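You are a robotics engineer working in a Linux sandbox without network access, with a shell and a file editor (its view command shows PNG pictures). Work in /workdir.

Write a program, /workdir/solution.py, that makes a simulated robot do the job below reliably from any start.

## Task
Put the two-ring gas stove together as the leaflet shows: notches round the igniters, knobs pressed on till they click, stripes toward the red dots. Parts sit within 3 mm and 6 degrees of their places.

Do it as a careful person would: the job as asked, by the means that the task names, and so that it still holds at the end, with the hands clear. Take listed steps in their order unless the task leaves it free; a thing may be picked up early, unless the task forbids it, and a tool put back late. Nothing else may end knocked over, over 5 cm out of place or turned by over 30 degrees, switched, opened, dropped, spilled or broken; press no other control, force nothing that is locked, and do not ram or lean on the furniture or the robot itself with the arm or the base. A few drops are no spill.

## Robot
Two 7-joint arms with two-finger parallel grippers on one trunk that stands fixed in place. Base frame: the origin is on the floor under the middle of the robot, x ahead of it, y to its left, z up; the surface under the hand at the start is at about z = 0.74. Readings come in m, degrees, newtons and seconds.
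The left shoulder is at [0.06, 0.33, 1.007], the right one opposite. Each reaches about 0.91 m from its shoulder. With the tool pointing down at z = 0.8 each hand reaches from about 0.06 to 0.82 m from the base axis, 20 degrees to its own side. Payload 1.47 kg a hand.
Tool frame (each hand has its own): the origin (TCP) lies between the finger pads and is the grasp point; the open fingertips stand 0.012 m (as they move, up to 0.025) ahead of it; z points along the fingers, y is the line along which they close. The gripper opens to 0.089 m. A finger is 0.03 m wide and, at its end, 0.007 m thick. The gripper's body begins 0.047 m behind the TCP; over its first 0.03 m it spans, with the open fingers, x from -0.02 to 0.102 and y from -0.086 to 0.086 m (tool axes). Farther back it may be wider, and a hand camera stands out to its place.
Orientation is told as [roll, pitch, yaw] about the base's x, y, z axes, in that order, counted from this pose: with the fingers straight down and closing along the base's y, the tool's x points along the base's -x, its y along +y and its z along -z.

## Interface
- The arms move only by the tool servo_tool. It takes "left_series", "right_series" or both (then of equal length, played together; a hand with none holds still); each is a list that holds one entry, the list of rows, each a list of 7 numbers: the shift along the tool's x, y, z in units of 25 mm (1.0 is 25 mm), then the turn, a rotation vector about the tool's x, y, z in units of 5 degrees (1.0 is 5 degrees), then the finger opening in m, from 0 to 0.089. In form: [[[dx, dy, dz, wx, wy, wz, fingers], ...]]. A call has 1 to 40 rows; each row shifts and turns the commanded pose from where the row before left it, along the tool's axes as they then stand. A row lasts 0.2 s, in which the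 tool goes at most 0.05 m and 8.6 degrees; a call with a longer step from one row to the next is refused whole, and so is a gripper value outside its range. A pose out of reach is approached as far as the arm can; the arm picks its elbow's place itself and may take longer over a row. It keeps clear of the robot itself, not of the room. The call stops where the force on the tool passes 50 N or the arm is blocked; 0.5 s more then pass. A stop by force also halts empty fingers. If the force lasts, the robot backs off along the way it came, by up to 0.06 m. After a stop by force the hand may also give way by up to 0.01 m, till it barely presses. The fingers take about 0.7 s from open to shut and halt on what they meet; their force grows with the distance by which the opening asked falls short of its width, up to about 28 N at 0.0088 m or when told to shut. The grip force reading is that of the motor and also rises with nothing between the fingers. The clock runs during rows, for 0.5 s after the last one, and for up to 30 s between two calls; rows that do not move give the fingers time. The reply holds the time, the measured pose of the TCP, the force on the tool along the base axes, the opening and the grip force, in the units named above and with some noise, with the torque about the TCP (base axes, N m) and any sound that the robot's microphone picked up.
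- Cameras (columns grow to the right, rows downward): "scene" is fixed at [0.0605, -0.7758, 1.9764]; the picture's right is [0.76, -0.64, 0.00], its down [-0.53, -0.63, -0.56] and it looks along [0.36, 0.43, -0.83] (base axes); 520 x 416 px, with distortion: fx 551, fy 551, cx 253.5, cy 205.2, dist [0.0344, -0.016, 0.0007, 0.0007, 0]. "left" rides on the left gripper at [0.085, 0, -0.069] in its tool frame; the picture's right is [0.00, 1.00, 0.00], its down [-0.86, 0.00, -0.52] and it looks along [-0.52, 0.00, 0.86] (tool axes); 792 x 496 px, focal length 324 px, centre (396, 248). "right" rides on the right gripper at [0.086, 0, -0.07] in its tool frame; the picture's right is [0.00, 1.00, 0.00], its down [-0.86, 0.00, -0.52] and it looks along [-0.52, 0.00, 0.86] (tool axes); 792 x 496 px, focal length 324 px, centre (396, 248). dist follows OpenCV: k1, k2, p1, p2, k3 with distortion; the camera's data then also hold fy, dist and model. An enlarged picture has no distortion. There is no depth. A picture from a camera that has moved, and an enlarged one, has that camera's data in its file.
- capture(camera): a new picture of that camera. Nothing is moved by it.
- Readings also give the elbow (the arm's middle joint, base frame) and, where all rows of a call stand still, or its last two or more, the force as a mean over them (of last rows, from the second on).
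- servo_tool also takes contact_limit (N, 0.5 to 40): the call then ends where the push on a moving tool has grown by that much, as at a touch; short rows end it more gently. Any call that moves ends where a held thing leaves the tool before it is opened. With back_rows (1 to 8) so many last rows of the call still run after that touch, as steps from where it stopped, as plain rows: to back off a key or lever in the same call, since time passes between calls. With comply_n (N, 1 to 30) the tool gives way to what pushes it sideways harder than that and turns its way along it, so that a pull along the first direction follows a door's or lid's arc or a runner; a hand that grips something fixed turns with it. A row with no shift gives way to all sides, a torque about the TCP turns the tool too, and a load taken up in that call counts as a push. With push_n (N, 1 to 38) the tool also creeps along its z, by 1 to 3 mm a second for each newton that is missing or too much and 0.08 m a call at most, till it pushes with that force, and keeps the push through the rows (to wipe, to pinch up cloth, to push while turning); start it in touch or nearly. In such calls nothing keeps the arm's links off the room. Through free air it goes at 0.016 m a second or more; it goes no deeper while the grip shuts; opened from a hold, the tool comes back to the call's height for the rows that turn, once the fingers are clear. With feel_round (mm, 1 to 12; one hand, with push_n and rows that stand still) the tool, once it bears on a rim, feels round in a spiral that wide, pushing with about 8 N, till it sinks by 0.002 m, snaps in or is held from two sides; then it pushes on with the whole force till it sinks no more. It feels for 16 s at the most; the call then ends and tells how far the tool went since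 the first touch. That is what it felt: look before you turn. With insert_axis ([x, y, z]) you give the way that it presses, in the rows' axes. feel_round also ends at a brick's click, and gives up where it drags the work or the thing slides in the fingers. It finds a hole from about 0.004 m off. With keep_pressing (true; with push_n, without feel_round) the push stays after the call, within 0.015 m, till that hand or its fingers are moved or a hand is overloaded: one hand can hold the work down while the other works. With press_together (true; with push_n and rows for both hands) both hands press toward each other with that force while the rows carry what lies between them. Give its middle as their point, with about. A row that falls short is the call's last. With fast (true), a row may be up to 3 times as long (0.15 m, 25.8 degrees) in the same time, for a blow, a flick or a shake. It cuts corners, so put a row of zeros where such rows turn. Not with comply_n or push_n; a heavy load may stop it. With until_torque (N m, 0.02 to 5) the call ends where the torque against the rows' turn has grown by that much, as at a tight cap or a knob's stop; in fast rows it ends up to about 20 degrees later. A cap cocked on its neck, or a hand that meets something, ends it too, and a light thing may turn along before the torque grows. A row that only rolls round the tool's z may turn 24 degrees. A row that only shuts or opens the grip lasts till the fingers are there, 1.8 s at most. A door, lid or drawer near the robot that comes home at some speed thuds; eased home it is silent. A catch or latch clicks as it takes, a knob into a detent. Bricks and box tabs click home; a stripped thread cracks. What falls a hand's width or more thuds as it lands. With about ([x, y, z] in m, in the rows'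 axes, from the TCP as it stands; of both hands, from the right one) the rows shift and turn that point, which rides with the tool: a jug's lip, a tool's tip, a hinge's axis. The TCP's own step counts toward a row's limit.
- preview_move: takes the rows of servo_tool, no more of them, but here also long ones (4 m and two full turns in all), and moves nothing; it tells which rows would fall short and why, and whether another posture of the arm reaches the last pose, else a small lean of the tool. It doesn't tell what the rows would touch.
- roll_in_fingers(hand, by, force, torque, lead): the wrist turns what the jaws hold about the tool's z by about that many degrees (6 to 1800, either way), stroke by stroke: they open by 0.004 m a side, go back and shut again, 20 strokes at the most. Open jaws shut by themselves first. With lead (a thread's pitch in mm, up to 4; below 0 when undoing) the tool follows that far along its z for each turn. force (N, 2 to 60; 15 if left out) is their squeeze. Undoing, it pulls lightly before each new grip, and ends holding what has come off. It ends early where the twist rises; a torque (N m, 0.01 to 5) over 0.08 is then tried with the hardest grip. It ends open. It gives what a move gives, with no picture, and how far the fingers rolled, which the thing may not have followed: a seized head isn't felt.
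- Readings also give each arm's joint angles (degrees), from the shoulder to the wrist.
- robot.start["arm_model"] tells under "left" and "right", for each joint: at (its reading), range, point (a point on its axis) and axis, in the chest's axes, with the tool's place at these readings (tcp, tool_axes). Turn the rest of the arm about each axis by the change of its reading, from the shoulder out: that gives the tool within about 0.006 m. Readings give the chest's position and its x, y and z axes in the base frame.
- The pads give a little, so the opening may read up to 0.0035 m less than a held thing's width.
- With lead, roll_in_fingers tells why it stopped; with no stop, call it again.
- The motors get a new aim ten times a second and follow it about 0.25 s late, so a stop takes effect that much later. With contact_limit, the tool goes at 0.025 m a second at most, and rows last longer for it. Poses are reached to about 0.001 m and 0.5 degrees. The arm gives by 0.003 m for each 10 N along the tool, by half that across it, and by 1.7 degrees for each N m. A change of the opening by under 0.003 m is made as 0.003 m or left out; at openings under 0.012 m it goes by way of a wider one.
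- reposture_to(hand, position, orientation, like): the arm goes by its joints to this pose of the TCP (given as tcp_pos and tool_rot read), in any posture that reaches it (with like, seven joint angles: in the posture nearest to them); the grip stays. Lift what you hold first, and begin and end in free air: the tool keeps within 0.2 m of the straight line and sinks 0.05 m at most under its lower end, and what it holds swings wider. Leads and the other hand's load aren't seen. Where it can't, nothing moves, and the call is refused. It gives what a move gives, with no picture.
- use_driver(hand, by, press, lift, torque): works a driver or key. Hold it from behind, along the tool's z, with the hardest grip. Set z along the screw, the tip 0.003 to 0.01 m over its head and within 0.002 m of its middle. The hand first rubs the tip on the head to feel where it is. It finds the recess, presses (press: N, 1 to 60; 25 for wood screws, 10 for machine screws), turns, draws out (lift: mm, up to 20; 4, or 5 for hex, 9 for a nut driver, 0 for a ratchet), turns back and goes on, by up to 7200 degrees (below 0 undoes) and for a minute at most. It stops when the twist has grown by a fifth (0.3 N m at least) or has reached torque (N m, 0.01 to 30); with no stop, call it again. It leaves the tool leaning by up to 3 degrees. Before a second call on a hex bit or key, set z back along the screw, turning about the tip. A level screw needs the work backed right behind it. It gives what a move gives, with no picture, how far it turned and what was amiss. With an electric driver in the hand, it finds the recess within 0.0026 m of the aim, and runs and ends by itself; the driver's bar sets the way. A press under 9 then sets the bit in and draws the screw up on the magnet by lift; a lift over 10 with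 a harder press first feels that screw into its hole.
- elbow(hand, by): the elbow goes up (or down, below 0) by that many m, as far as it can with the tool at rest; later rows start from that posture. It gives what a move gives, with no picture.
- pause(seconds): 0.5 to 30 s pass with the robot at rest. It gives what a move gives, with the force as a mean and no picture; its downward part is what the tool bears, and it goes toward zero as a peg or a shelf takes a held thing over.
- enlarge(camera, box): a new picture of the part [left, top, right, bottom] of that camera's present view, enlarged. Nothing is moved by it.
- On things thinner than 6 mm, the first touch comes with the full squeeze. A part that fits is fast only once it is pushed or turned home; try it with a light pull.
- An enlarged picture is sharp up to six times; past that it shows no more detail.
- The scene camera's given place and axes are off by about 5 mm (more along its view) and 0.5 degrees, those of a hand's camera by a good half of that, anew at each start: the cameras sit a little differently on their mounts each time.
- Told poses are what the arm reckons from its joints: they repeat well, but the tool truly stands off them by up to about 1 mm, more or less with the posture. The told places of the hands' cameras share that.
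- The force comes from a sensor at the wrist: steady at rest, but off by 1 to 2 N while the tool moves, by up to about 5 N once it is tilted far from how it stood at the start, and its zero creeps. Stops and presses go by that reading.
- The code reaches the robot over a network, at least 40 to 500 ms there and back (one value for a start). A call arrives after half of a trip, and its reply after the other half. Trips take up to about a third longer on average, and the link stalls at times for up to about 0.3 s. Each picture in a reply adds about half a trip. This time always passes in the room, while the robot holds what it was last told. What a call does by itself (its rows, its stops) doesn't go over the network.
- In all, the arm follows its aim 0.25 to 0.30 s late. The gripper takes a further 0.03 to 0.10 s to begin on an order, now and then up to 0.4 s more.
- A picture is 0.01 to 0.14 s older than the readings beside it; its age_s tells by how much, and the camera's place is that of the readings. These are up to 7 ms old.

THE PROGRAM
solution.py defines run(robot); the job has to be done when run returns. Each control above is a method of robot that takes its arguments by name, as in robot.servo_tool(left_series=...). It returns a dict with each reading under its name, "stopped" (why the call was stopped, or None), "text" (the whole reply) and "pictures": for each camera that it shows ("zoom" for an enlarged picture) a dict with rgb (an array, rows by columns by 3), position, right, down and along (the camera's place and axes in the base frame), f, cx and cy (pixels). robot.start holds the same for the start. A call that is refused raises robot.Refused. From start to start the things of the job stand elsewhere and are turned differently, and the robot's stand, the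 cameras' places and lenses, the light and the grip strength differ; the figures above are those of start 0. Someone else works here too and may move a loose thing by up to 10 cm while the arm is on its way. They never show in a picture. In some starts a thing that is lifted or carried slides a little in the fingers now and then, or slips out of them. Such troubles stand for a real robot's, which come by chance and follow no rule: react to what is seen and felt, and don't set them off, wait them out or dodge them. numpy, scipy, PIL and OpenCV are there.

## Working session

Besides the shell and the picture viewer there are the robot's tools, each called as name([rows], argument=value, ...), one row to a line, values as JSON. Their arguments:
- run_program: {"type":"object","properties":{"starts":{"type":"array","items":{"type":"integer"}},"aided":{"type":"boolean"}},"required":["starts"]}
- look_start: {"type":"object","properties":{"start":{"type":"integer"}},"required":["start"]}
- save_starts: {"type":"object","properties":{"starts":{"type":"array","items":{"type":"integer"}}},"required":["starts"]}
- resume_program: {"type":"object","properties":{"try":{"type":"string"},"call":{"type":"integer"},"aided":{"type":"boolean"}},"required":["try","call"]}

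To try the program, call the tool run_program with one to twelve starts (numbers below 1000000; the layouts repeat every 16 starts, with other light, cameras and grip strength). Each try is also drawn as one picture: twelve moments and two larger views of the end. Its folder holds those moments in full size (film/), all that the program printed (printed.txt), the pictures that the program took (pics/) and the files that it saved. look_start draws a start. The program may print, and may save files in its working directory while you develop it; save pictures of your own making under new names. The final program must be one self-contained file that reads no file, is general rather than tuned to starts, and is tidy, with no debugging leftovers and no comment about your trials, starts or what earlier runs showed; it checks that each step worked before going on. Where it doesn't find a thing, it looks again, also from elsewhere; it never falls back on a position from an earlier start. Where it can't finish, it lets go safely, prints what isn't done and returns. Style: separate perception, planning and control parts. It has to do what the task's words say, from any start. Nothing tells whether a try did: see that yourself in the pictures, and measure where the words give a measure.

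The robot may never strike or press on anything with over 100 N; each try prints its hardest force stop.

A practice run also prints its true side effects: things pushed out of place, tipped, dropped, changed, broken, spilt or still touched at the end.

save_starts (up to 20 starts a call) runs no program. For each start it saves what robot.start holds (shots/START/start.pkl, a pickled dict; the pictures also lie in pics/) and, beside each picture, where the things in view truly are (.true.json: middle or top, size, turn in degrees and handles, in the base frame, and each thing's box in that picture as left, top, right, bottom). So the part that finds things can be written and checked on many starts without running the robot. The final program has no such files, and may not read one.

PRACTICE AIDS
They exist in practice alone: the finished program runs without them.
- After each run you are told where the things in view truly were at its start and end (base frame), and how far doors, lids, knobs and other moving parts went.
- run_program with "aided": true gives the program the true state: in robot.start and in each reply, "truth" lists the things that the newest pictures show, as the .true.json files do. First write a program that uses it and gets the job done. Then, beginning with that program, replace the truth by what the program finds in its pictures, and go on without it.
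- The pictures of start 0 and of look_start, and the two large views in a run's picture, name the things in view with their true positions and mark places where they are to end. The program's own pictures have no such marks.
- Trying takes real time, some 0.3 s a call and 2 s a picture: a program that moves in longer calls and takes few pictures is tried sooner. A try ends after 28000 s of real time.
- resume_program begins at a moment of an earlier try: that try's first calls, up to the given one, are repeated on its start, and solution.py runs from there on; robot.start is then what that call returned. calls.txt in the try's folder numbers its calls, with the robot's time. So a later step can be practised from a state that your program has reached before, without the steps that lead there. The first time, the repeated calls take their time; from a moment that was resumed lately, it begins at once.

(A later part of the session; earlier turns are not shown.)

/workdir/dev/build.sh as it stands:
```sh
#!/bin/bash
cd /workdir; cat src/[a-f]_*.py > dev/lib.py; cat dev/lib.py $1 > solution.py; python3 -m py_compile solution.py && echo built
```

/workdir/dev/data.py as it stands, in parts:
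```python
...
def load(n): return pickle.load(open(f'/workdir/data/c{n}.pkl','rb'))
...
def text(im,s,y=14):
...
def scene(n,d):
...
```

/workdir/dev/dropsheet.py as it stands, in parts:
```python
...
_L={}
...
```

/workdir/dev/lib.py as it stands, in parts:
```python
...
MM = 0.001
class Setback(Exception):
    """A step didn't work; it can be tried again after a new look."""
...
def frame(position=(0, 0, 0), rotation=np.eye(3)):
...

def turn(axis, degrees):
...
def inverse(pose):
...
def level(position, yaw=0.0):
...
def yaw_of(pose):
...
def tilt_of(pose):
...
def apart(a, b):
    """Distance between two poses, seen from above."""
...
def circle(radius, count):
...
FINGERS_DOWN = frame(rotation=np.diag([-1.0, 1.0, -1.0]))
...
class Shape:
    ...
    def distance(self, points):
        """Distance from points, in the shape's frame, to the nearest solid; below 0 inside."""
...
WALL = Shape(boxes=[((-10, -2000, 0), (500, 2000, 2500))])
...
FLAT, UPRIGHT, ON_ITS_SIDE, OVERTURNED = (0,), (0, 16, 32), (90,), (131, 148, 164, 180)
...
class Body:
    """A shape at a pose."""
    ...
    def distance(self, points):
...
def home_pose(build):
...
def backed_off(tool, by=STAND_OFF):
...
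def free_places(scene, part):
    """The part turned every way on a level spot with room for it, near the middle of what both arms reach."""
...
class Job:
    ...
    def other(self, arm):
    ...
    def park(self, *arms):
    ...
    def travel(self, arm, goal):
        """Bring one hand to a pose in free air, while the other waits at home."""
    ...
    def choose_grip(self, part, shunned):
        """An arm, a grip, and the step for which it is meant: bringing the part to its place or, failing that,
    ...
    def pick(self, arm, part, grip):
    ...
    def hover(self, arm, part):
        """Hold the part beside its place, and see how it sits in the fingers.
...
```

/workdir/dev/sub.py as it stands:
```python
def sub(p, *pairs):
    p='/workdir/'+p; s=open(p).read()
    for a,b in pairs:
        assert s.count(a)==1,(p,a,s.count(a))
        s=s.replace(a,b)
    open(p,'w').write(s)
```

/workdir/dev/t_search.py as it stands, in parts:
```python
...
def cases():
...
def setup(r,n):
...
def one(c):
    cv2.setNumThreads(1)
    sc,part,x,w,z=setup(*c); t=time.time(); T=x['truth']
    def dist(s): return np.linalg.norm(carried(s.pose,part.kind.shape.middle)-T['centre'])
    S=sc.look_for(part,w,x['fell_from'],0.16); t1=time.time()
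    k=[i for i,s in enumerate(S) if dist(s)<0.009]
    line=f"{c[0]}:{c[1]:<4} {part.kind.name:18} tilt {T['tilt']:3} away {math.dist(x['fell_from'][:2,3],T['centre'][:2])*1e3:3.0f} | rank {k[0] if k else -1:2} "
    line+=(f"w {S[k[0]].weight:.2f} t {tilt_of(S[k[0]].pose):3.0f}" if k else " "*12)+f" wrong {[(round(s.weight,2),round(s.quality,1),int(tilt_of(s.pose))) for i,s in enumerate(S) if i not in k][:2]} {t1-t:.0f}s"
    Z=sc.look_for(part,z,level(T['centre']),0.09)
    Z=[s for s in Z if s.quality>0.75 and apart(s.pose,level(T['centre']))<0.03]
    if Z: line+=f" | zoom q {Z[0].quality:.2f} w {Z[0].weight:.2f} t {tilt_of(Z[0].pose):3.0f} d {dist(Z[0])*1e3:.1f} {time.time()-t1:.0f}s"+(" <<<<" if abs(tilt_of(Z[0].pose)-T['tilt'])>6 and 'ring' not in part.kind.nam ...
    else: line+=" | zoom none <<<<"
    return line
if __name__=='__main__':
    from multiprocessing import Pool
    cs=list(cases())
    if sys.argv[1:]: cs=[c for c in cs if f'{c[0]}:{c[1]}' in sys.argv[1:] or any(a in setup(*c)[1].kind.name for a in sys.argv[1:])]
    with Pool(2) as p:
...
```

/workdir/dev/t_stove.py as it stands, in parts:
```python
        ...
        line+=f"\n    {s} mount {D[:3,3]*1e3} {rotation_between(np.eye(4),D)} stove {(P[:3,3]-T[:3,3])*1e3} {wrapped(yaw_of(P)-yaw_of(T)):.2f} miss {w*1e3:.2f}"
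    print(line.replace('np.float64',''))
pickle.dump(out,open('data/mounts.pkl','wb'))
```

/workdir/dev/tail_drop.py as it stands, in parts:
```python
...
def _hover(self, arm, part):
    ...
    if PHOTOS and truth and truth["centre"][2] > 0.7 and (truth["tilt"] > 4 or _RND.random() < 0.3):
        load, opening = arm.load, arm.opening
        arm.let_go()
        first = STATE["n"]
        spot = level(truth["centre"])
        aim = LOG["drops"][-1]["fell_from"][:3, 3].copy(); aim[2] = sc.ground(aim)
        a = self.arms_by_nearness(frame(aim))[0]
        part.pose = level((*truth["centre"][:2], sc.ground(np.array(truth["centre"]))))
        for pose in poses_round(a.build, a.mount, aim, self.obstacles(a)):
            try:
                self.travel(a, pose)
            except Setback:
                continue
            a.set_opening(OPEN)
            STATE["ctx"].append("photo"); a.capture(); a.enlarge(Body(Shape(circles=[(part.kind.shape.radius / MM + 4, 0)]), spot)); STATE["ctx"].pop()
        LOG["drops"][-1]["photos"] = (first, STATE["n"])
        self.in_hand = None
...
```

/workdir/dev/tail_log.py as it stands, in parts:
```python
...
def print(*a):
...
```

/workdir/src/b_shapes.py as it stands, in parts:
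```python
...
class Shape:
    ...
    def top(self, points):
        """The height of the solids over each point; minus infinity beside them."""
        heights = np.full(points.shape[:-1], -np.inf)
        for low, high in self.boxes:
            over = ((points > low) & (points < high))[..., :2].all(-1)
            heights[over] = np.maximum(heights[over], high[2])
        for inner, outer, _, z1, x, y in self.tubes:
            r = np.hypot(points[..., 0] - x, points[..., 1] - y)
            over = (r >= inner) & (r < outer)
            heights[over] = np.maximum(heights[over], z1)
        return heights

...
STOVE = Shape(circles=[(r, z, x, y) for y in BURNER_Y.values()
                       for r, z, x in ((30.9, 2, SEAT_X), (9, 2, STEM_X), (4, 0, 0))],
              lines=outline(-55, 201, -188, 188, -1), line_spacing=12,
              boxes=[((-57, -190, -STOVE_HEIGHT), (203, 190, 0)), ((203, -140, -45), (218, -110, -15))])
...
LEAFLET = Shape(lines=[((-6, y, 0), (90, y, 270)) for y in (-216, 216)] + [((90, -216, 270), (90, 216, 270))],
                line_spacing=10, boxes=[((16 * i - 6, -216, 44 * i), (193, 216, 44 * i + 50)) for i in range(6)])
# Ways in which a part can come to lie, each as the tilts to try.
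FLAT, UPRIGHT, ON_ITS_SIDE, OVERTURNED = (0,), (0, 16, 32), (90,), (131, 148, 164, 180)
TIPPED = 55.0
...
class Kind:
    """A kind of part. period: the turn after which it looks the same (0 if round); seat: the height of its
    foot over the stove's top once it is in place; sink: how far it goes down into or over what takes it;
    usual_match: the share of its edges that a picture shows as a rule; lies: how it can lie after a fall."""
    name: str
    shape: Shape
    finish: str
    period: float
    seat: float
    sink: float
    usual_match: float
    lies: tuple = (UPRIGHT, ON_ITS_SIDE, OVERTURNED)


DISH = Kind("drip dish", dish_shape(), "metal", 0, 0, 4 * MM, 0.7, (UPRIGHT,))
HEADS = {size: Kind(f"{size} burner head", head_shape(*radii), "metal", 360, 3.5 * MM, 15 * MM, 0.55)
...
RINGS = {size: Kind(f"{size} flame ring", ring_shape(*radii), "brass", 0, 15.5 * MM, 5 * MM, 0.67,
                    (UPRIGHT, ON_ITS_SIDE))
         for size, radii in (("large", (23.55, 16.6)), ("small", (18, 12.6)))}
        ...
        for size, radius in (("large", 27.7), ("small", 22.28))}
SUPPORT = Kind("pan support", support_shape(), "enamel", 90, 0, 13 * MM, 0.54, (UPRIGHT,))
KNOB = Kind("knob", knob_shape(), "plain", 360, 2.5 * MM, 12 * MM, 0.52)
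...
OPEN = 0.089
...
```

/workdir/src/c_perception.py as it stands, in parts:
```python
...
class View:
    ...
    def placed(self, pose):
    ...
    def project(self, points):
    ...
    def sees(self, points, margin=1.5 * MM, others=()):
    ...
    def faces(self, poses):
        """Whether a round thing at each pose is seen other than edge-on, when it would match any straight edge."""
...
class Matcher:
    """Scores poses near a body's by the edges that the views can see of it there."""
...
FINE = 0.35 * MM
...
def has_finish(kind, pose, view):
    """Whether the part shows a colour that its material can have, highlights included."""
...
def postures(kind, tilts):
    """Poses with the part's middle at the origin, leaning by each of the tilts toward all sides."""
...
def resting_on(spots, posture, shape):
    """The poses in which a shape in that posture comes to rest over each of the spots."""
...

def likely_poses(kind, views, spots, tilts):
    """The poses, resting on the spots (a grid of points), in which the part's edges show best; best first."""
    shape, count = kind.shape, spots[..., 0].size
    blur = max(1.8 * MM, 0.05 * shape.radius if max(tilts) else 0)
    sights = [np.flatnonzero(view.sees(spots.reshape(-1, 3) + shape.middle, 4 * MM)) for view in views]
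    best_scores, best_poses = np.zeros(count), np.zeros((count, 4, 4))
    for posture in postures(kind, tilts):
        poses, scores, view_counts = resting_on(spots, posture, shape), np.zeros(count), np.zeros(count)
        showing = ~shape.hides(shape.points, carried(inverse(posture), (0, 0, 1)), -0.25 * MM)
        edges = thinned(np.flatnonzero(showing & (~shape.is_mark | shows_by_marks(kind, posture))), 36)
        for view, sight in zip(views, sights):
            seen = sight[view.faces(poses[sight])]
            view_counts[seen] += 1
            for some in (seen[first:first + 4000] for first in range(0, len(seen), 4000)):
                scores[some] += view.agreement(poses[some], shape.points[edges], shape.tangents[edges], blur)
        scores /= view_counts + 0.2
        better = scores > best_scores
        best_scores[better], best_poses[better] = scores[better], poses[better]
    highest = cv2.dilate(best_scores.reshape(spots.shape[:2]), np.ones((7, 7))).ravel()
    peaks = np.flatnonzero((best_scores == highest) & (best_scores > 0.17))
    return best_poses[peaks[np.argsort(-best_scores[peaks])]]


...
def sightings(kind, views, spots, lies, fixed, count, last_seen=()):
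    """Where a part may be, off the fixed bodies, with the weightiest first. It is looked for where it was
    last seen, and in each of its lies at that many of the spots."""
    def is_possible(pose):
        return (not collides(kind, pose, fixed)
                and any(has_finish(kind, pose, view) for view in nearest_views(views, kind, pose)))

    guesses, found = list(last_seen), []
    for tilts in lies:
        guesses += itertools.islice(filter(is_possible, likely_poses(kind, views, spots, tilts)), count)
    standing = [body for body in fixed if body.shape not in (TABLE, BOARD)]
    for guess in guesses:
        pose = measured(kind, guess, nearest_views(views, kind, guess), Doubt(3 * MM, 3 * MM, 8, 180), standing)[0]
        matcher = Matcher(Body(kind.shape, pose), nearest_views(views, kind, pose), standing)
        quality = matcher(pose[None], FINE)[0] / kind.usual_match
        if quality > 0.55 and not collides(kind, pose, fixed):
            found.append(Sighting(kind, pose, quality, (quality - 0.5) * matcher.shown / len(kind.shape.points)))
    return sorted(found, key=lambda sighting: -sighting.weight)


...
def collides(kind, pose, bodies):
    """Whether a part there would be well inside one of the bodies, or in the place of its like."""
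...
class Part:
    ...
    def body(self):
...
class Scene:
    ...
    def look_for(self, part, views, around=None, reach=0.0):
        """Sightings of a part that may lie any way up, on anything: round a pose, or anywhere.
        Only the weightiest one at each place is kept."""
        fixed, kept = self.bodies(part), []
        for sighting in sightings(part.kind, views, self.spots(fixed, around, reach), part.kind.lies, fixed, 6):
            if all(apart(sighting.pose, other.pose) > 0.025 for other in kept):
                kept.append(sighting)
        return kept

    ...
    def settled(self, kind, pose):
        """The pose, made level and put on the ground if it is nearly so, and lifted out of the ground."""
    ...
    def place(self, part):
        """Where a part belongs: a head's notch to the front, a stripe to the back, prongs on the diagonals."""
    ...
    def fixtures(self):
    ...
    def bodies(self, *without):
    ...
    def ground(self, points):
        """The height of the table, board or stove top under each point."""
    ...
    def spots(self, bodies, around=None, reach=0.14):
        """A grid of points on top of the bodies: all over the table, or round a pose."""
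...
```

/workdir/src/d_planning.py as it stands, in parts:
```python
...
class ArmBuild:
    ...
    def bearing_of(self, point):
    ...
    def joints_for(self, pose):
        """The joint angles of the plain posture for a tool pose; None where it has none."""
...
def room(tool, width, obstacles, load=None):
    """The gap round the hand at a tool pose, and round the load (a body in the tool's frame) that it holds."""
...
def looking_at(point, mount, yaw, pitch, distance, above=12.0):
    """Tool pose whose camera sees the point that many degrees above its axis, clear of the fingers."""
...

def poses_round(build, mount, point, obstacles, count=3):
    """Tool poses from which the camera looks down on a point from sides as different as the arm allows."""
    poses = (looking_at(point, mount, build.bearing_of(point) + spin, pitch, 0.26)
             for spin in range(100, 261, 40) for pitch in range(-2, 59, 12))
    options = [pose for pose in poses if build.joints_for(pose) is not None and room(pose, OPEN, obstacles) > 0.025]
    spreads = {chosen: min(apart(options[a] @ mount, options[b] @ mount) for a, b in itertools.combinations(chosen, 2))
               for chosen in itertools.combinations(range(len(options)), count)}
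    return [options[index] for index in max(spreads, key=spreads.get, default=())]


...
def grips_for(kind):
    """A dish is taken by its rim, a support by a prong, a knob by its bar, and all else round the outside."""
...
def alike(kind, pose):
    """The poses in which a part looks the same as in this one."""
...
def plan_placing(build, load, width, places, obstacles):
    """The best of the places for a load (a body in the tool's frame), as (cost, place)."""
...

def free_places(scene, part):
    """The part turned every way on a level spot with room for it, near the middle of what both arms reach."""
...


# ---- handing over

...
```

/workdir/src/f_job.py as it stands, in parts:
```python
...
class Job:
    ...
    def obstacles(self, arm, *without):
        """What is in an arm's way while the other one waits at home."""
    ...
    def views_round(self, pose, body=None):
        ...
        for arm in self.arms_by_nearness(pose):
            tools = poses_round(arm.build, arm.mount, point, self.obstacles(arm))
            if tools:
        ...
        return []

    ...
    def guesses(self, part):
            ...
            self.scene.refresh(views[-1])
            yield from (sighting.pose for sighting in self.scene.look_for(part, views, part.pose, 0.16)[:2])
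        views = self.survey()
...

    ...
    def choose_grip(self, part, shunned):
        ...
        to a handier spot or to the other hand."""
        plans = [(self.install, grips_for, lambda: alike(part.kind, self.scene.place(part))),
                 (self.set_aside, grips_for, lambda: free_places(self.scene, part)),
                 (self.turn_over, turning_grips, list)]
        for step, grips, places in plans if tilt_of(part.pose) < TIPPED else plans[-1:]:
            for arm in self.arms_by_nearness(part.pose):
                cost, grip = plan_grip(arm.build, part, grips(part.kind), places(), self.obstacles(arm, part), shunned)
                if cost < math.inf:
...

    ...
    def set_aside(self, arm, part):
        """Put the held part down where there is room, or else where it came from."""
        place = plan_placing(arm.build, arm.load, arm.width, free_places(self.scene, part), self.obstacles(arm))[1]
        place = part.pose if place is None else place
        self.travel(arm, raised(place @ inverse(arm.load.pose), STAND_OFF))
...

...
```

```bash
cd /workdir; cat > tmp/q.py <<'E'
import sys; sys.path.insert(0,'/workdir/dev')
from t_search import *
rows=[]
for c in (('53',792),('56',576),('55',657)):
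    sc,part,x,w,z=setup(*c); T=x['truth']; ims=[]
    for v in w:
        im=v.rgb.copy(); p=v.project(np.array([T['centre']]))[0][0]; cv2.circle(im,tuple(p.astype(int).tolist()),32,(255,0,255),2)
        ims.append(cv2.resize(im,(264,165),interpolation=cv2.INTER_AREA))
    ims+=[cv2.resize(v.rgb,(264,165),interpolation=cv2.INTER_AREA) for v in z]
    rows.append(text(np.hstack(ims),f"{c} {T['centre']}")); 
cv2.imwrite('/workdir/v.png',np.vstack(rows)[...,::-1])
E
python3 tmp/q.py
```

```text
(no output)
```

View /workdir/v.png

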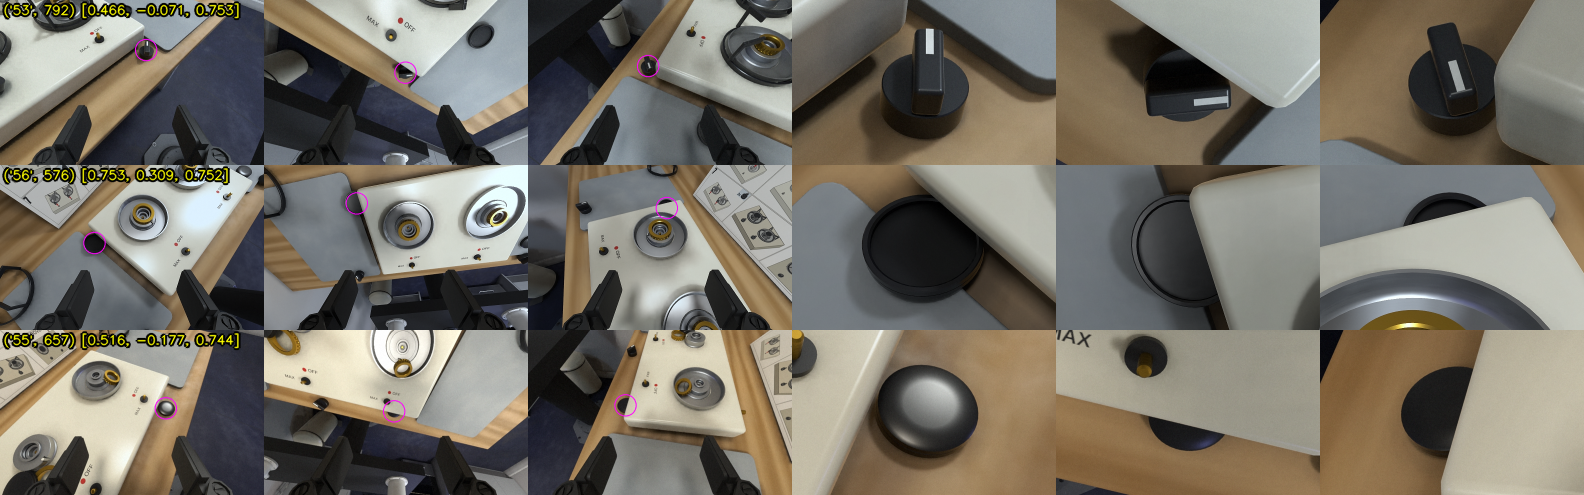

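```bash
cd /workdir; cat > tmp/e.py <<'E'
import sys,re; sys.path.insert(0,'/workdir/dev')
from sub import sub
sub('src/b_shapes.py',
('''        """The height of the solids over each point; minus infinity beside them."""''',
 '''        """The height of the solids over each point; minus infinity beside them and at a box's rounded brim."""'''),
("over = ((points > low) & (points < high))[..., :2].all(-1)","over = ((points > low + 4 * MM) & (points < high - 4 * MM))[..., :2].all(-1)"))
sub('src/c_perception.py',
('''def likely_poses(kind, views, spots, tilts):
    """The poses, resting on the spots (a grid of points), in which the part's edges show best; best first."""''',
'''def likely_poses(kind, views, spots, tilts, stove):
    """The poses, resting on the spots (a grid of points), in which the part's edges show best; best first."""'''),
("view.sees(spots.reshape(-1, 3) + shape.middle, 4 * MM))","view.sees(spots.reshape(-1, 3) + shape.middle, 4 * MM, [stove]))"),
('''    guesses, found = list(last_seen), []
''','''    guesses, found, stove = list(last_seen), [], next(body for body in fixed if body.shape is STOVE)
'''),
("likely_poses(kind, views, spots, tilts)), count)","likely_poses(kind, views, spots, tilts, stove)), count)"),
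('''        fixed, kept = self.bodies(part), []
        for sighting in sightings(part.kind, views, self.spots(fixed, around, reach), part.kind.lies, fixed, 6):
''','''        kind, fixed, kept = part.kind, self.bodies(part), []
        hints = [] if around is None else [around]
        if hints and OVERTURNED in kind.lies:
            hints.append(around @ frame((0, 0, kind.shape.tubes[0, 3])) @ turn("x", 180))
        for sighting in sightings(kind, views, self.spots(fixed, around, reach), kind.lies, fixed, 6, hints):
'''))
sub('src/d_planning.py',
('''def poses_round(build, mount, point, obstacles, count=3):
    """Tool poses from which the camera looks down on a point from sides as different as the arm allows."""
    poses = (looking_at(point, mount, build.bearing_of(point) + spin, pitch, 0.26)
             for spin in range(100, 261, 40) for pitch in range(-2, 59, 12))
    options = [pose for pose in poses if build.joints_for(pose) is not None and room(pose, OPEN, obstacles) > 0.025]
    spreads''','''def poses_round(build, lens, point, obstacles, count=3):
    """Tool poses from which the camera looks down on a point from sides as different as the arm allows."""
    def is_good(pose):
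        screens = [body for body in obstacles if body.shape in (STOVE, LEAFLET)]
        return (build.joints_for(pose) is not None and room(pose, OPEN, obstacles) > 0.025
                and lens.placed(pose @ mount).sees(point + circle(5 * MM, 4) + (0, 0, 8 * MM), others=screens).all())

    mount = lens.pose
    options = list(filter(is_good, (looking_at(point, mount, build.bearing_of(point) + spin, pitch, 0.26)
                                    for spin in range(100, 261, 40) for pitch in range(-2, 59, 12))))
    spreads'''))
sub('src/f_job.py',("poses_round(arm.build, arm.mount,","poses_round(arm.build, arm.lens,"))
sub('dev/t_search.py',("Z=sc.look_for(part,z,level(T['centre']),0.09)","Z=sc.look_for(part,z,S[k[0]].pose if k else level(T['centre']),0.09)"))
sub('dev/tail_drop.py',("poses_round(a.build, a.mount,","poses_round(a.build, a.lens,"))
E
python3 tmp/e.py; dev/build.sh; export OMP_NUM_THREADS=1 OPENBLAS_NUM_THREADS=1; time python3 dev/t_search.py 53:792 56:576 55:657 54:384 56:999 53:826 52:704 53:651 52:242 55:579 | sed 's/np.float64//g'
```

```text
built
52:242  small burner head  tilt 180 away  79 | rank  0 w 0.49 t 179 wrong [((0.09), (0.6), 145)] 12s | zoom q 1.40 w 0.91 t 180 d 0.4 5s
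54:384  small burner head  tilt 180 away  66 | rank  0 w 0.27 t 163 wrong [((0.05), (0.6), 166)] 13s | zoom q 1.43 w 0.89 t 180 d 1.4 6s
53:792  knob               tilt   0 away  37 | rank  2 w 0.05 t  82 wrong [((0.07), (0.7), 123), ((0.06), (0.6), 158)] 17s | zoom q 1.21 w 1.33 t   1 d 0.9 4s
53:826  knob               tilt 131 away 139 | rank  0 w 0.48 t 137 wrong [((0.11), (0.7), 100)] 19s | zoom q 1.18 w 0.68 t 132 d 1.3 6s
56:999  knob               tilt 131 away 187 | rank -1              wrong [((0.19), (1.0), 122), ((0.12), (0.8), 121)] 16s | zoom q 1.44 w 0.48 t 133 d 0.6 3s
53:651  small burner lid   tilt 180 away 118 | rank  0 w 0.76 t 177 wrong [((0.05), (0.6), 65)] 8s | zoom q 1.00 w 1.17 t 180 d 0.4 3s
55:579  large burner lid   tilt   4 away  51 | rank  0 w 0.33 t   4 wrong [((0.02), (0.6), 42)] 9s | zoom q 0.92 w 0.46 t   4 d 1.7 3s
55:657  small burner lid   tilt   0 away  94 | rank  0 w 0.06 t  29 wrong [] 8s | zoom q 0.97 w 0.28 t   1 d 0.5 3s
56:576  large burner lid   tilt 160 away 104 | rank  0 w 0.29 t 157 wrong [] 8s | zoom q 1.03 w 0.72 t 159 d 1.3 3s
52:704  pan support        tilt   6 away 301 | rank -1              wrong [((0.96), (1.0), 7)] 7s | zoom none <<<<
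real	1m47.776s
user	2m51.628s
sys	0m2.628s
```

```bash
cd /workdir; cat > tmp/q.py <<'E'
import sys; sys.path.insert(0,'/workdir/dev')
from t_search import *
for c in (('53',792),('55',657)):
    sc,part,x,w,z=setup(*c); T=x['truth']; k=part.kind; fx=sc.bodies(part); stove=fx[1]
    Z=sc.look_for(part,z,level(T['centre']),0.09)[0].pose
    print(Z[:3,3],collides(k,Z,fx),[ (bool(v.faces(Z)),bool(v.sees(Z[None,:3,3]+k.shape.middle,4*MM,[stove])[0]),has_finish(k,Z,v)) for v in w])
    for v in w:
        m=Matcher(Body(k.shape,Z),[v],[stove]); print('  ',m.shown,m(Z[None],FINE),m(Z[None],1.8*MM))
    sp=sc.spots(fx,x['fell_from'],0.16)
    i=np.unravel_index(np.linalg.norm(sp[...,:2]-Z[:2,3],axis=2).argmin(),sp.shape[:2])
    R=resting_on(sp,next(postures(k,FLAT)),k.shape).reshape(*sp.shape[:2],4,4)
    print((R[i[0]-3:i[0]+4,i[1]-3:i[1]+4,2,3]*1e3).round())
    P=likely_poses(k,w,sp,UPRIGHT,stove)
    print(len(P),[(j,p[:3,3].round(3),round(tilt_of(p))) for j,p in enumerate(P) if apart(p,Z)<0.02])
E
python3 tmp/q.py
```

```text
[ 0.47 -0.07  0.74] False [(True, True, np.True_), (True, True, np.True_), (True, True, np.True_)]
   191 [0.55] [0.63]
   139 [0.4] [0.49]
   167 [0.45] [0.57]
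[[740. 740. 740. 740. 740. 740. 740.]
 [740. 740. 740. 740. 740. 740. 740.]
 [740. 740. 740. 740. 740. 740. 740.]
 [740. 740. 740. 740. 740. 740. 740.]
 [740. 740. 740. 740. 740. 740. 740.]
 [740. 740. 740. 740. 740. 740. 740.]
 [740. 740. 740. 740. 740. 740. 740.]]
32 [(8, array([ 0.46, -0.07,  0.74]), 16)]
[ 0.52 -0.18  0.74] False [(True, True, np.True_), (True, False, np.False_), (True, True, np.True_)]
   140 [0.67] [0.8]
   0 [0.] [0.]
   68 [0.56] [0.67]
[[740. 740. 740. 740. 740. 740. 740.]
 [740. 740. 740. 740. 740. 740. 740.]
 [740. 740. 740. 740. 740. 740. 740.]
 [740. 740. 740. 740. 740. 740. 740.]
 [740. 740. 740. 740. 740. 740. 740.]
 [740. 740. 740. 740. 740. 740. 740.]
 [796. 796. 796. 796. 796. 796. 796.]]
25 [(0, array([ 0.52, -0.17,  0.75]), 32)]
```

```bash
cd /workdir; cat > tmp/e.py <<'E'
import sys,re; sys.path.insert(0,'/workdir/dev')
from sub import sub
sub('src/b_shapes.py',
("FLAT, UPRIGHT, ON_ITS_SIDE, OVERTURNED = (0,), (0, 16, 32),","FLAT, LEANING, ON_ITS_SIDE, OVERTURNED = (0,), (16, 32),"),
("lies: tuple = (UPRIGHT, ON_ITS_SIDE, OVERTURNED)","lies: tuple = (FLAT, LEANING, ON_ITS_SIDE, OVERTURNED)"),
("0.7, (UPRIGHT,))","0.7, (FLAT, LEANING))"),("(UPRIGHT, ON_ITS_SIDE))","(FLAT, LEANING, ON_ITS_SIDE))"),("0.54, (UPRIGHT,))","0.54, (FLAT, LEANING))"))
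sub('src/f_job.py',("part.pose, 0.16)[:2])","part.pose, 0.18)[:3])"))
sub('dev/t_search.py',("x['fell_from'],0.16","x['fell_from'],0.18"))
E
python3 tmp/e.py; dev/build.sh; export OMP_NUM_THREADS=1 OPENBLAS_NUM_THREADS=1; time python3 dev/t_search.py knob lid | sed 's/np.float64//g'
```

```text
built
52:820  knob               tilt 131 away  54 | rank  0 w 0.30 t 132 wrong [((0.06), (0.6), 91)] 35s | zoom q 1.47 w 1.05 t 131 d 0.4 10s
52:853  knob               tilt   0 away  77 | rank  0 w 1.02 t   0 wrong [((0.07), (0.6), 93)] 32s | zoom q 1.43 w 1.96 t   1 d 0.4 9s
52:885  knob               tilt   0 away  83 | rank  0 w 1.21 t   1 wrong [((0.14), (0.8), 131), ((0.14), (0.7), 3)] 44s | zoom q 1.35 w 1.80 t   0 d 0.7 9s
53:759  knob               tilt 131 away  51 | rank  0 w 0.61 t 131 wrong [((0.16), (0.9), 94), ((0.11), (0.7), 85)] 41s | zoom q 1.39 w 1.01 t 132 d 0.8 11s
53:792  knob               tilt   0 away  37 | rank  0 w 0.80 t   0 wrong [((0.08), (0.6), 163), ((0.06), (0.7), 126)] 31s | zoom q 1.21 w 1.33 t   1 d 1.0 11s
53:826  knob               tilt 131 away 139 | rank  0 w 0.49 t 134 wrong [((0.06), (0.6), 96), ((0.04), (0.6), 132)] 35s | zoom q 1.18 w 0.68 t 132 d 1.3 11s
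55:905  knob               tilt 180 away 115 | rank  0 w 0.76 t 178 wrong [((0.07), (0.6), 22)] 40s | zoom q 1.38 w 1.34 t 180 d 1.1 11s
56:999  knob               tilt 131 away 187 | rank  0 w 0.33 t 133 wrong [((0.1), (0.8), 121), ((0.1), (0.7), 122)] 29s | zoom q 1.39 w 0.46 t 130 d 1.3 5s
52:451  large burner lid   tilt  13 away  36 | rank  0 w 0.39 t  14 wrong [((0.07), (0.6), 15)] 13s | zoom q 1.05 w 0.64 t  13 d 1.2 4s
52:579  small burner lid   tilt  16 away  57 | rank  0 w 0.40 t  16 wrong [((0.23), (0.7), 5), ((0.03), (0.6), 80)] 12s | zoom q 1.10 w 0.71 t  16 d 0.5 3s
52:615  small burner lid   tilt  26 away  29 | rank  0 w 0.36 t  26 wrong [((0.09), (0.6), 7)] 11s | zoom q 1.06 w 0.67 t  26 d 0.2 3s
53:563  large burner lid   tilt   0 away 110 | rank  0 w 0.60 t   1 wrong [] 16s | zoom q 1.13 w 0.74 t   0 d 0.9 4s
53:651  small burner lid   tilt 180 away 118 | rank  0 w 0.76 t 177 wrong [((0.1), (0.6), 131), ((0.05), (0.6), 65)] 12s | zoom q 1.00 w 1.17 t 180 d 0.4 4s
55:579  large burner lid   tilt   4 away  51 | rank  0 w 0.33 t   3 wrong [] 14s | zoom q 0.92 w 0.46 t   4 d 1.5 5s
55:611  large burner lid   tilt  13 away  22 | rank  0 w 0.37 t  13 wrong [] 15s | zoom q 0.96 w 0.54 t  13 d 2.1 5s
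55:657  small burner lid   tilt   0 away  94 | rank  0 w 0.25 t   4 wrong [] 12s | zoom q 0.97 w 0.28 t   1 d 0.5 4s
56:576  large burner lid   tilt 160 away 104 | rank  0 w 0.14 t  24 wrong [] 16s | zoom q 1.03 w 0.72 t 159 d 1.3 5s
56:680  small burner lid   tilt  25 away  63 | rank  0 w 0.47 t  26 wrong [((0.1), (0.6), 18), ((0.04), (0.6), 39)] 10s | zoom q 1.13 w 0.75 t  25 d 0.6 4s
real	4m49.344s
user	7m18.287s
sys	0m1.673s
```

```bash
cd /workdir
cat > dev/t_regrip.py <<'E'
import sys,os; sys.path.insert(0,'/workdir/dev')
from t_search import *
class R: pass
def fake_job(sc,n):
    r=R(); r.start=pickle.load(open(f'/workdir/shots/{n%16}/start.pkl','rb')); job=Job(r); job.scene=sc; job.legs=0
    for a in job.arms:
        a.pose=home_pose(a.build); a.joints=a.build.joints_for(a.pose)
        def put(p,a=a):
            a.pose=p; a.joints=a.build.joints_for(p); job.legs+=1
            if a.joints is None: raise Setback('FAKE unreachable')
        def opening(o,a=a): a.opening=a.width=min(o,OPEN); a.load=None
        def grasp(body,grip,a=a,put=put):
            put(body.pose@grip.tool); a.width=a.held_width=grip.width; a.opening=0; a.load=Body(body.shape,inverse(grip.tool)); job.notes.append(f"{a.side[0]} g{grip.cost:.1f} room {room(a.pose,grip.opening,job.scene.bodies(job.part)+job.other(a).bodies[:1])*1e3:.1f} tool tilt {tilt_of(a.pose@FINGERS_DOWN):.0f} z {a.pose[2,3]:.2f}")
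        a.reposture=put; a.set_opening=opening; a.grasp=grasp
        a.move=lambda *g,speed=0,put=put: put(g[-1])
        a.lower=lambda place,h,s,a=a,put=put: put(place@inverse(a.load.pose))
    job.measure_load=lambda *a:None; job.notes=[]
    return job
def plan(job,part):
    job.part=part; t=time.time()
    try:
        arm,grip,step=job.choose_grip(part,[]); t1=time.time()-t
        job.travel(arm,backed_off(part.pose@grip.tool)); job.pick(arm,part,grip)
        if step==job.install: job.hover(arm,part)
        else: step(arm,part); job.park()
        return f"{step.__name__:9} {' | '.join(job.notes)} legs {job.legs} {t1:.0f}+{time.time()-t-t1:.0f}s"
    except Setback as e: return f"FAIL {e} {job.notes} {time.time()-t:.0f}s <<<<"
def one(c):
    cv2.setNumThreads(1)
    sc,part,x,w,z=setup(*c); T=x['truth']; f=f'/workdir/tmp/pose_{c[0]}_{c[1]}.pkl'
    if not os.path.exists(f):
        Z=sc.look_for(part,z,level(T['centre']),0.09)
        if Z: Z=sc.look_for(part,z,Z[0].pose,0.09)
        pickle.dump(Z[0].pose if Z else None,open(f,'wb'))
    pose=pickle.load(open(f,'rb'))
    if pose is None: return f'{c} {part.kind.name} none'
    part.pose,part.located=sc.settled(part.kind,pose),True
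    return f"{c[0]}:{c[1]:<4} {part.kind.name:18} tilt {tilt_of(pose):3.0f} z {pose[2,3]:.3f} "+plan(fake_job(sc,int(c[0])),part)
if __name__=='__main__':
    from multiprocessing import Pool
    cs=list(cases())
    if sys.argv[1:]: cs=[c for c in cs if f'{c[0]}:{c[1]}' in sys.argv[1:] or any(a in setup(*c)[1].kind.name for a in sys.argv[1:])]
    with Pool(2) as p:
        for l in sorted(p.map(one,cs,1),key=lambda l:l[8:27].split()[-1]): print(l)
E
export OMP_NUM_THREADS=1 OPENBLAS_NUM_THREADS=1; time python3 dev/t_regrip.py
```

```text
52:80   drip dish          tilt   0 z 0.749 install   r g0.0 room 4.0 tool tilt 0 z 0.78 legs 4 0+0s
54:79   drip dish          tilt  21 z 0.785 install   l g0.0 room 6.4 tool tilt 21 z 0.83 legs 4 0+0s
56:79   drip dish          tilt  10 z 0.758 install   l g0.0 room 1.7 tool tilt 10 z 0.78 legs 4 0+0s
52:183  large burner head  tilt  12 z 0.755 install   l g0.0 room 8.6 tool tilt 12 z 0.78 legs 4 0+0s
52:242  small burner head  tilt 180 z 0.757 turn_over r g0.0 room 2.2 tool tilt 0 z 0.77 | l g0.0 room 6.2 tool tilt 90 z 0.92 legs 14 1+4s
53:283  small burner head  tilt  18 z 0.803 install   r g0.0 room 5.3 tool tilt 18 z 0.83 legs 4 0+0s
54:384  small burner head  tilt 180 z 0.766 FAIL a pose is out of reach ['r g0.0 room 4.9 tool tilt 0 z 0.78', 'l g0.0 room 12.9 tool tilt 90 z 0.96'] 18s <<<<
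55:229  large burner head  tilt  15 z 0.803 install   l g0.0 room 7.0 tool tilt 15 z 0.83 legs 4 0+0s
55:287  small burner head  tilt   0 z 0.749 install   r g0.0 room 3.0 tool tilt 0 z 0.77 legs 4 1+0s
56:198  large burner head  tilt  19 z 0.805 install   l g1.1 room 3.4 tool tilt 19 z 0.83 legs 4 3+0s
56:284  small burner head  tilt  25 z 0.806 install   r g0.7 room 6.0 tool tilt 33 z 0.83 legs 4 0+0s
56:322  small burner head  tilt  21 z 0.808 install   r g2.0 room 5.1 tool tilt 3 z 0.84 legs 4 0+0s
52:820  knob               tilt 131 z 0.817 turn_over r g0.8 room 12.5 tool tilt 2 z 0.84 | l g0.0 room 4.0 tool tilt 90 z 0.92 legs 13 0+3s
52:853  knob               tilt   1 z 0.749 install   l g0.0 room 14.5 tool tilt 0 z 0.79 legs 4 0+0s
52:885  knob               tilt   0 z 0.740 install   l g0.0 room 11.5 tool tilt 0 z 0.78 legs 4 0+0s
53:759  knob               tilt 132 z 0.817 turn_over l g0.8 room 10.7 tool tilt 1 z 0.84 | r g0.0 room 4.0 tool tilt 90 z 0.92 legs 13 0+5s
53:792  knob               tilt   1 z 0.740 install   r g5.0 room 4.6 tool tilt 0 z 0.77 legs 4 2+0s
53:826  knob               tilt 132 z 0.762 turn_over l g0.8 room 18.0 tool tilt 1 z 0.78 | r g0.0 room 4.0 tool tilt 90 z 0.92 legs 14 0+6s
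55:905  knob               tilt 180 z 0.766 turn_over l g0.0 room 7.7 tool tilt 0 z 0.78 | r g1.2 room 5.4 tool tilt 90 z 0.92 legs 12 0+3s
56:999  knob               tilt 131 z 0.761 turn_over l g0.8 room 10.8 tool tilt 1 z 0.78 | r g0.0 room 4.0 tool tilt 90 z 0.92 legs 13 0+4s
52:451  large burner lid   tilt  13 z 0.803 install   l g0.0 room 4.1 tool tilt 13 z 0.83 legs 4 1+0s
52:579  small burner lid   tilt  16 z 0.746 install   r g0.0 room 4.6 tool tilt 16 z 0.77 legs 4 2+0s
52:615  small burner lid   tilt  26 z 0.812 install   r g0.0 room 4.2 tool tilt 26 z 0.83 legs 4 1+0s
53:563  large burner lid   tilt   0 z 0.740 install   l g1.3 room 4.8 tool tilt 16 z 0.77 legs 5 1+2s
53:651  small burner lid   tilt 180 z 0.757 turn_over r g1.7 room 3.9 tool tilt 0 z 0.77 | l g0.0 room 11.7 tool tilt 90 z 0.96 legs 13 6+25s
55:579  large burner lid   tilt   4 z 0.799 install   l g0.7 room 6.9 tool tilt 5 z 0.82 legs 4 1+0s
55:611  large burner lid   tilt  13 z 0.803 install   l g0.7 room 3.7 tool tilt 13 z 0.83 legs 4 0+0s
55:657  small burner lid   tilt   1 z 0.741 install   r g0.0 room 4.6 tool tilt 0 z 0.77 legs 5 1+1s
56:576  large burner lid   tilt 159 z 0.756 FAIL a pose is out of reach ['l g2.2 room 1.4 tool tilt 11 z 0.78', 'r g0.0 room 16.1 tool tilt 90 z 0.92'] 14s <<<<
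56:680  small burner lid   tilt  25 z 0.805 install   r g0.7 room 3.7 tool tilt 33 z 0.83 legs 4 1+0s
('52', 704) pan support none
52:295  large flame ring   tilt  13 z 0.745 install   l g0.7 room 4.9 tool tilt 8 z 0.77 legs 5 2+0s
52:328  small flame ring   tilt  26 z 0.806 install   r g0.7 room 2.2 tool tilt 18 z 0.83 legs 4 2+0s
53:387  large flame ring   tilt  18 z 0.803 install   l g0.0 room 5.3 tool tilt 18 z 0.83 legs 4 1+0s
53:450  small flame ring   tilt   5 z 0.810 install   r g0.0 room 4.3 tool tilt 5 z 0.84 legs 4 1+0s
53:484  small flame ring   tilt   5 z 0.810 install   r g0.0 room 4.2 tool tilt 5 z 0.84 legs 4 0+0s
54:437  large flame ring   tilt   6 z 0.798 install   l g0.0 room 4.6 tool tilt 6 z 0.82 legs 4 1+0s
55:394  large flame ring   tilt  21 z 0.804 install   l g0.0 room 3.6 tool tilt 21 z 0.83 legs 4 1+0s
55:470  large flame ring   tilt  23 z 0.805 install   l g0.0 room 7.1 tool tilt 23 z 0.83 legs 4 0+0s
55:503  small flame ring   tilt  31 z 0.808 install   r g1.3 room 1.0 tool tilt 47 z 0.83 legs 4 5+0s
56:517  small flame ring   tilt   5 z 0.810 install   r g0.7 room 5.0 tool tilt 13 z 0.84 legs 4 0+0s
55:716  pan support        tilt  30 z 0.781 install   l g0.0 room 30.0 tool tilt 30 z 0.82 legs 4 0+0s
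56:713  pan support        tilt   8 z 0.749 install   l g2.0 room 30.0 tool tilt 17 z 0.81 legs 4 0+1s
real	4m40.813s
user	8m15.430s
sys	0m1.727s
```

```bash
cd /workdir; cat > tmp/q.py <<'E'
import sys; sys.path.insert(0,'/workdir/dev')
from t_regrip import *
for c in list(cases())[::3]+[('54',384),('56',576)]:
    sc,part,x,w,z=setup(*c)
    p=free_places(sc,part)[0]; print(c,part.kind.name,p[:3,3].round(3),'stove',sc.stove[:2,3].round(3),round(yaw_of(sc.stove)))
E
python3 tmp/q.py
```

```text
('52', 80) drip dish [0.49 0.03 0.8 ] stove [0.49 0.05] -90
('52', 295) large flame ring [0.5  0.04 0.8 ] stove [0.49 0.05] -90
('52', 579) small burner lid [0.55 0.14 0.74] stove [0.49 0.05] -90
('52', 820) knob [0.55 0.13 0.74] stove [0.49 0.05] -90
('53', 283) small burner head [0.54 0.08 0.8 ] stove [0.55 0.1 ] 0
('53', 484) small flame ring [ 0.55 -0.06  0.8 ] stove [0.55 0.1 ] 0
('53', 759) knob [ 0.54 -0.06  0.8 ] stove [0.55 0.1 ] 0
('54', 79) drip dish [0.62 0.09 0.8 ] stove [0.6 0.1] 0
('55', 229) large burner head [ 0.59 -0.04  0.8 ] stove [ 0.59 -0.05] 1
('55', 470) large flame ring [ 0.58 -0.03  0.8 ] stove [ 0.59 -0.05] 1
('55', 611) large burner lid [ 0.59 -0.04  0.8 ] stove [ 0.59 -0.05] 1
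('55', 905) knob [ 0.57 -0.03  0.8 ] stove [ 0.59 -0.05] 1
('56', 284) small burner head [0.49 0.   0.74] stove [0.59 0.1 ] -1
('56', 576) large burner lid [0.49 0.   0.74] stove [0.59 0.1 ] -1
('56', 999) knob [0.5  0.   0.74] stove [0.59 0.1 ] -1
('54', 384) small burner head [0.5  0.05 0.74] stove [0.6 0.1] 0
('56', 576) large burner lid [0.49 0.   0.74] stove [0.59 0.1 ] -1
```

```bash
cd /workdir; cat > tmp/e.py <<'E'
import sys,re; sys.path.insert(0,'/workdir/dev')
from sub import sub
s=open('/workdir/src/d_planning.py').read()
a=s.index('def free_places'); b=s.index('# ---- handing over')
s=s[:a]+'''def free_places(build, scene, part):
    """The part turned every way on a level spot that has room for it and for an arm's hand,
    near the middle of what both arms reach."""
    radius = part.kind.shape.tubes[:, 1].max()
    spots = scene.spots(scene.fixtures())[::4, ::4].reshape(-1, 3)
    under, beside = (scene.ground(spots[:, None] + circle(ring, 16)) - spots[:, 2:] for ring in (radius + 0.015, 0.11))
    usable = (under == 0).all(1) & (beside < 0.02).all(1) & (spots[:, 0] > scene.table_map.front + radius + 0.02)
    usable &= np.linalg.norm(spots[:, :2] - build.shoulder[:2], axis=1) < 0.66
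    standing = [body for body in scene.bodies(part) if len(body.shape.tubes) or body.shape in (LEAFLET, WALL)]
    space = np.min([body.distance(spots + (0, 0, 5 * MM)) for body in standing], 0) - radius
    merit = np.minimum(space, 0.04) - 0.1 * np.linalg.norm(spots[:, :2] - (0.55, 0), axis=1)
    return [level(spots[np.where(usable, merit, -np.inf).argmax()], yaw) for yaw in range(0, 360, 30)]


'''+s[b:]
open('/workdir/src/d_planning.py','w').write(s)
sub('src/f_job.py',
('''        plans = [(self.install, grips_for, lambda: alike(part.kind, self.scene.place(part))),
                 (self.set_aside, grips_for, lambda: free_places(self.scene, part)),
                 (self.turn_over, turning_grips, list)]
''','''        kind = part.kind
        plans = [(self.install, grips_for, lambda arm: alike(kind, self.scene.place(part))),
                 (self.set_aside, grips_for, lambda arm: free_places(arm.build, self.scene, part)),
                 (self.turn_over, turning_grips, lambda arm: [])]
'''),
("grips(part.kind), places(), ","grips(kind), places(arm), "),
('''        place = plan_placing(arm.build, arm.load, arm.width, free_places(self.scene, part), self.obstacles(arm))[1]
''','''        places = free_places(arm.build, self.scene, part)
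        place = plan_placing(arm.build, arm.load, arm.width, places, self.obstacles(arm))[1]
'''))
E
python3 tmp/e.py; dev/build.sh; cat > tmp/q.py <<'E'
import sys; sys.path.insert(0,'/workdir/dev')
from t_regrip import *
def f(c):
    sc,part,x,w,z=setup(*c); job=fake_job(sc,int(c[0])); part.located=False; out=f'{c} {part.kind.name:18}'
    g=min(grips_for(part.kind),key=lambda g:g.cost)
    for a in job.arms:
        P=free_places(a.build,sc,part); cost=plan_placing(a.build,Body(part.kind.shape,inverse(g.tool)),g.width,P,job.obstacles(a))[0]
        out+=f' {P[0][:3,3]} {cost:.1f}'+(' <<<<' if cost>4 else '')
    return out
from multiprocessing import Pool
with Pool(2) as p: print('\n'.join(p.map(f,list(cases()))))
E
export OMP_NUM_THREADS=1 OPENBLAS_NUM_THREADS=1; python3 tmp/q.py
```

```text
built
('52', 80) drip dish          [0.49 0.02 0.8 ] 0.0 [0.49 0.02 0.8 ] 0.0
('52', 183) large burner head  [0.5  0.05 0.8 ] 0.0 [0.5  0.05 0.8 ] 0.0
('52', 242) small burner head  [0.5  0.05 0.8 ] 0.0 [0.5  0.05 0.8 ] 0.0
('52', 295) large flame ring   [0.5  0.05 0.8 ] 0.0 [0.5  0.05 0.8 ] 0.0
('52', 328) small flame ring   [0.51 0.05 0.8 ] 0.0 [0.51 0.05 0.8 ] 0.0
('52', 451) large burner lid   [0.5  0.05 0.8 ] 0.0 [0.5  0.05 0.8 ] 0.0
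('52', 579) small burner lid   [ 0.5  -0.11  0.8 ] 0.0 [ 0.5  -0.11  0.8 ] 0.0
('52', 615) small burner lid   [ 0.5  -0.11  0.8 ] 0.0 [ 0.5  -0.11  0.8 ] 0.0
('52', 704) pan support        [0.6  0.31 0.75] 0.0 [ 0.55 -0.29  0.75] 0.0
('52', 820) knob               [0.65 0.05 0.8 ] 0.0 [ 0.55 -0.26  0.75] 0.0
('52', 853) knob               [0.65 0.05 0.8 ] 0.0 [ 0.55 -0.26  0.75] 0.0
('52', 885) knob               [0.65 0.05 0.8 ] 0.0 [ 0.55 -0.26  0.75] 0.0
('53', 283) small burner head  [0.54 0.08 0.8 ] 0.0 [0.54 0.08 0.8 ] 0.0
('53', 387) large flame ring   [0.55 0.09 0.8 ] 0.0 [0.55 0.09 0.8 ] 0.0
('53', 450) small flame ring   [0.54 0.08 0.8 ] 0.0 [0.54 0.08 0.8 ] 0.0
('53', 484) small flame ring   [0.54 0.08 0.8 ] 0.0 [0.54 0.08 0.8 ] 0.0
('53', 563) large burner lid   [0.54 0.09 0.8 ] 0.0 [0.54 0.09 0.8 ] 0.0
('53', 651) small burner lid   [0.55 0.09 0.8 ] 0.0 [0.55 0.09 0.8 ] 0.0
('53', 759) knob               [0.54 0.08 0.8 ] 0.0 [0.54 0.08 0.8 ] 0.0
('53', 792) knob               [0.54 0.08 0.8 ] 0.0 [0.54 0.08 0.8 ] 0.0
('53', 826) knob               [0.54 0.08 0.8 ] 0.0 [0.54 0.08 0.8 ] 0.0
('54', 79) drip dish          [0.62 0.09 0.8 ] 0.0 [ 0.71 -0.46  0.74] 0.0
('54', 384) small burner head  [ 0.62 -0.01  0.8 ] 0.0 [ 0.62 -0.04  0.8 ] 0.0
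('54', 437) large flame ring   [ 0.62 -0.01  0.8 ] 0.0 [ 0.62 -0.04  0.8 ] 0.0
('55', 229) large burner head  [ 0.59 -0.04  0.8 ] 0.0 [ 0.59 -0.04  0.8 ] 0.0
('55', 287) small burner head  [ 0.59 -0.03  0.8 ] 0.0 [ 0.59 -0.03  0.8 ] 0.0
('55', 394) large flame ring   [ 0.59 -0.03  0.8 ] 0.0 [ 0.59 -0.03  0.8 ] 0.0
('55', 470) large flame ring   [ 0.59 -0.03  0.8 ] 0.0 [ 0.59 -0.03  0.8 ] 0.0
('55', 503) small flame ring   [ 0.59 -0.03  0.8 ] 0.0 [ 0.59 -0.03  0.8 ] 0.0
('55', 579) large burner lid   [ 0.59 -0.04  0.8 ] 0.0 [ 0.59 -0.04  0.8 ] 0.0
('55', 611) large burner lid   [ 0.59 -0.04  0.8 ] 0.0 [ 0.59 -0.04  0.8 ] 0.0
('55', 657) small burner lid   [ 0.59 -0.03  0.8 ] 0.0 [ 0.59 -0.03  0.8 ] 0.0
('55', 716) pan support        [ 0.63 -0.    0.8 ] 0.0 [ 0.59 -0.35  0.75] 0.0
('55', 905) knob               [ 0.57 -0.03  0.8 ] 0.0 [ 0.57 -0.03  0.8 ] 0.0
('56', 79) drip dish          [0.42 0.   0.74] 0.0 [0.42 0.   0.74] 0.0
('56', 198) large burner head  [0.58 0.08 0.8 ] 0.0 [0.42 0.   0.74] 0.0
('56', 284) small burner head  [0.58 0.08 0.8 ] 0.0 [0.58 0.07 0.8 ] 0.0
('56', 322) small burner head  [0.58 0.08 0.8 ] 0.0 [0.58 0.07 0.8 ] 0.0
('56', 517) small flame ring   [0.59 0.07 0.8 ] 0.0 [0.57 0.07 0.8 ] 0.0
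('56', 576) large burner lid   [0.59 0.08 0.8 ] 0.0 [ 0.65 -0.2   0.75] 0.0
('56', 680) small burner lid   [0.57 0.08 0.8 ] 0.0 [0.57 0.07 0.8 ] 0.0
('56', 713) pan support        [0.64 0.41 0.75] 0.0 [ 0.61 -0.2   0.75] 0.0
('56', 999) knob               [0.59 0.07 0.8 ] 0.0 [0.57 0.07 0.8 ] 0.0
```

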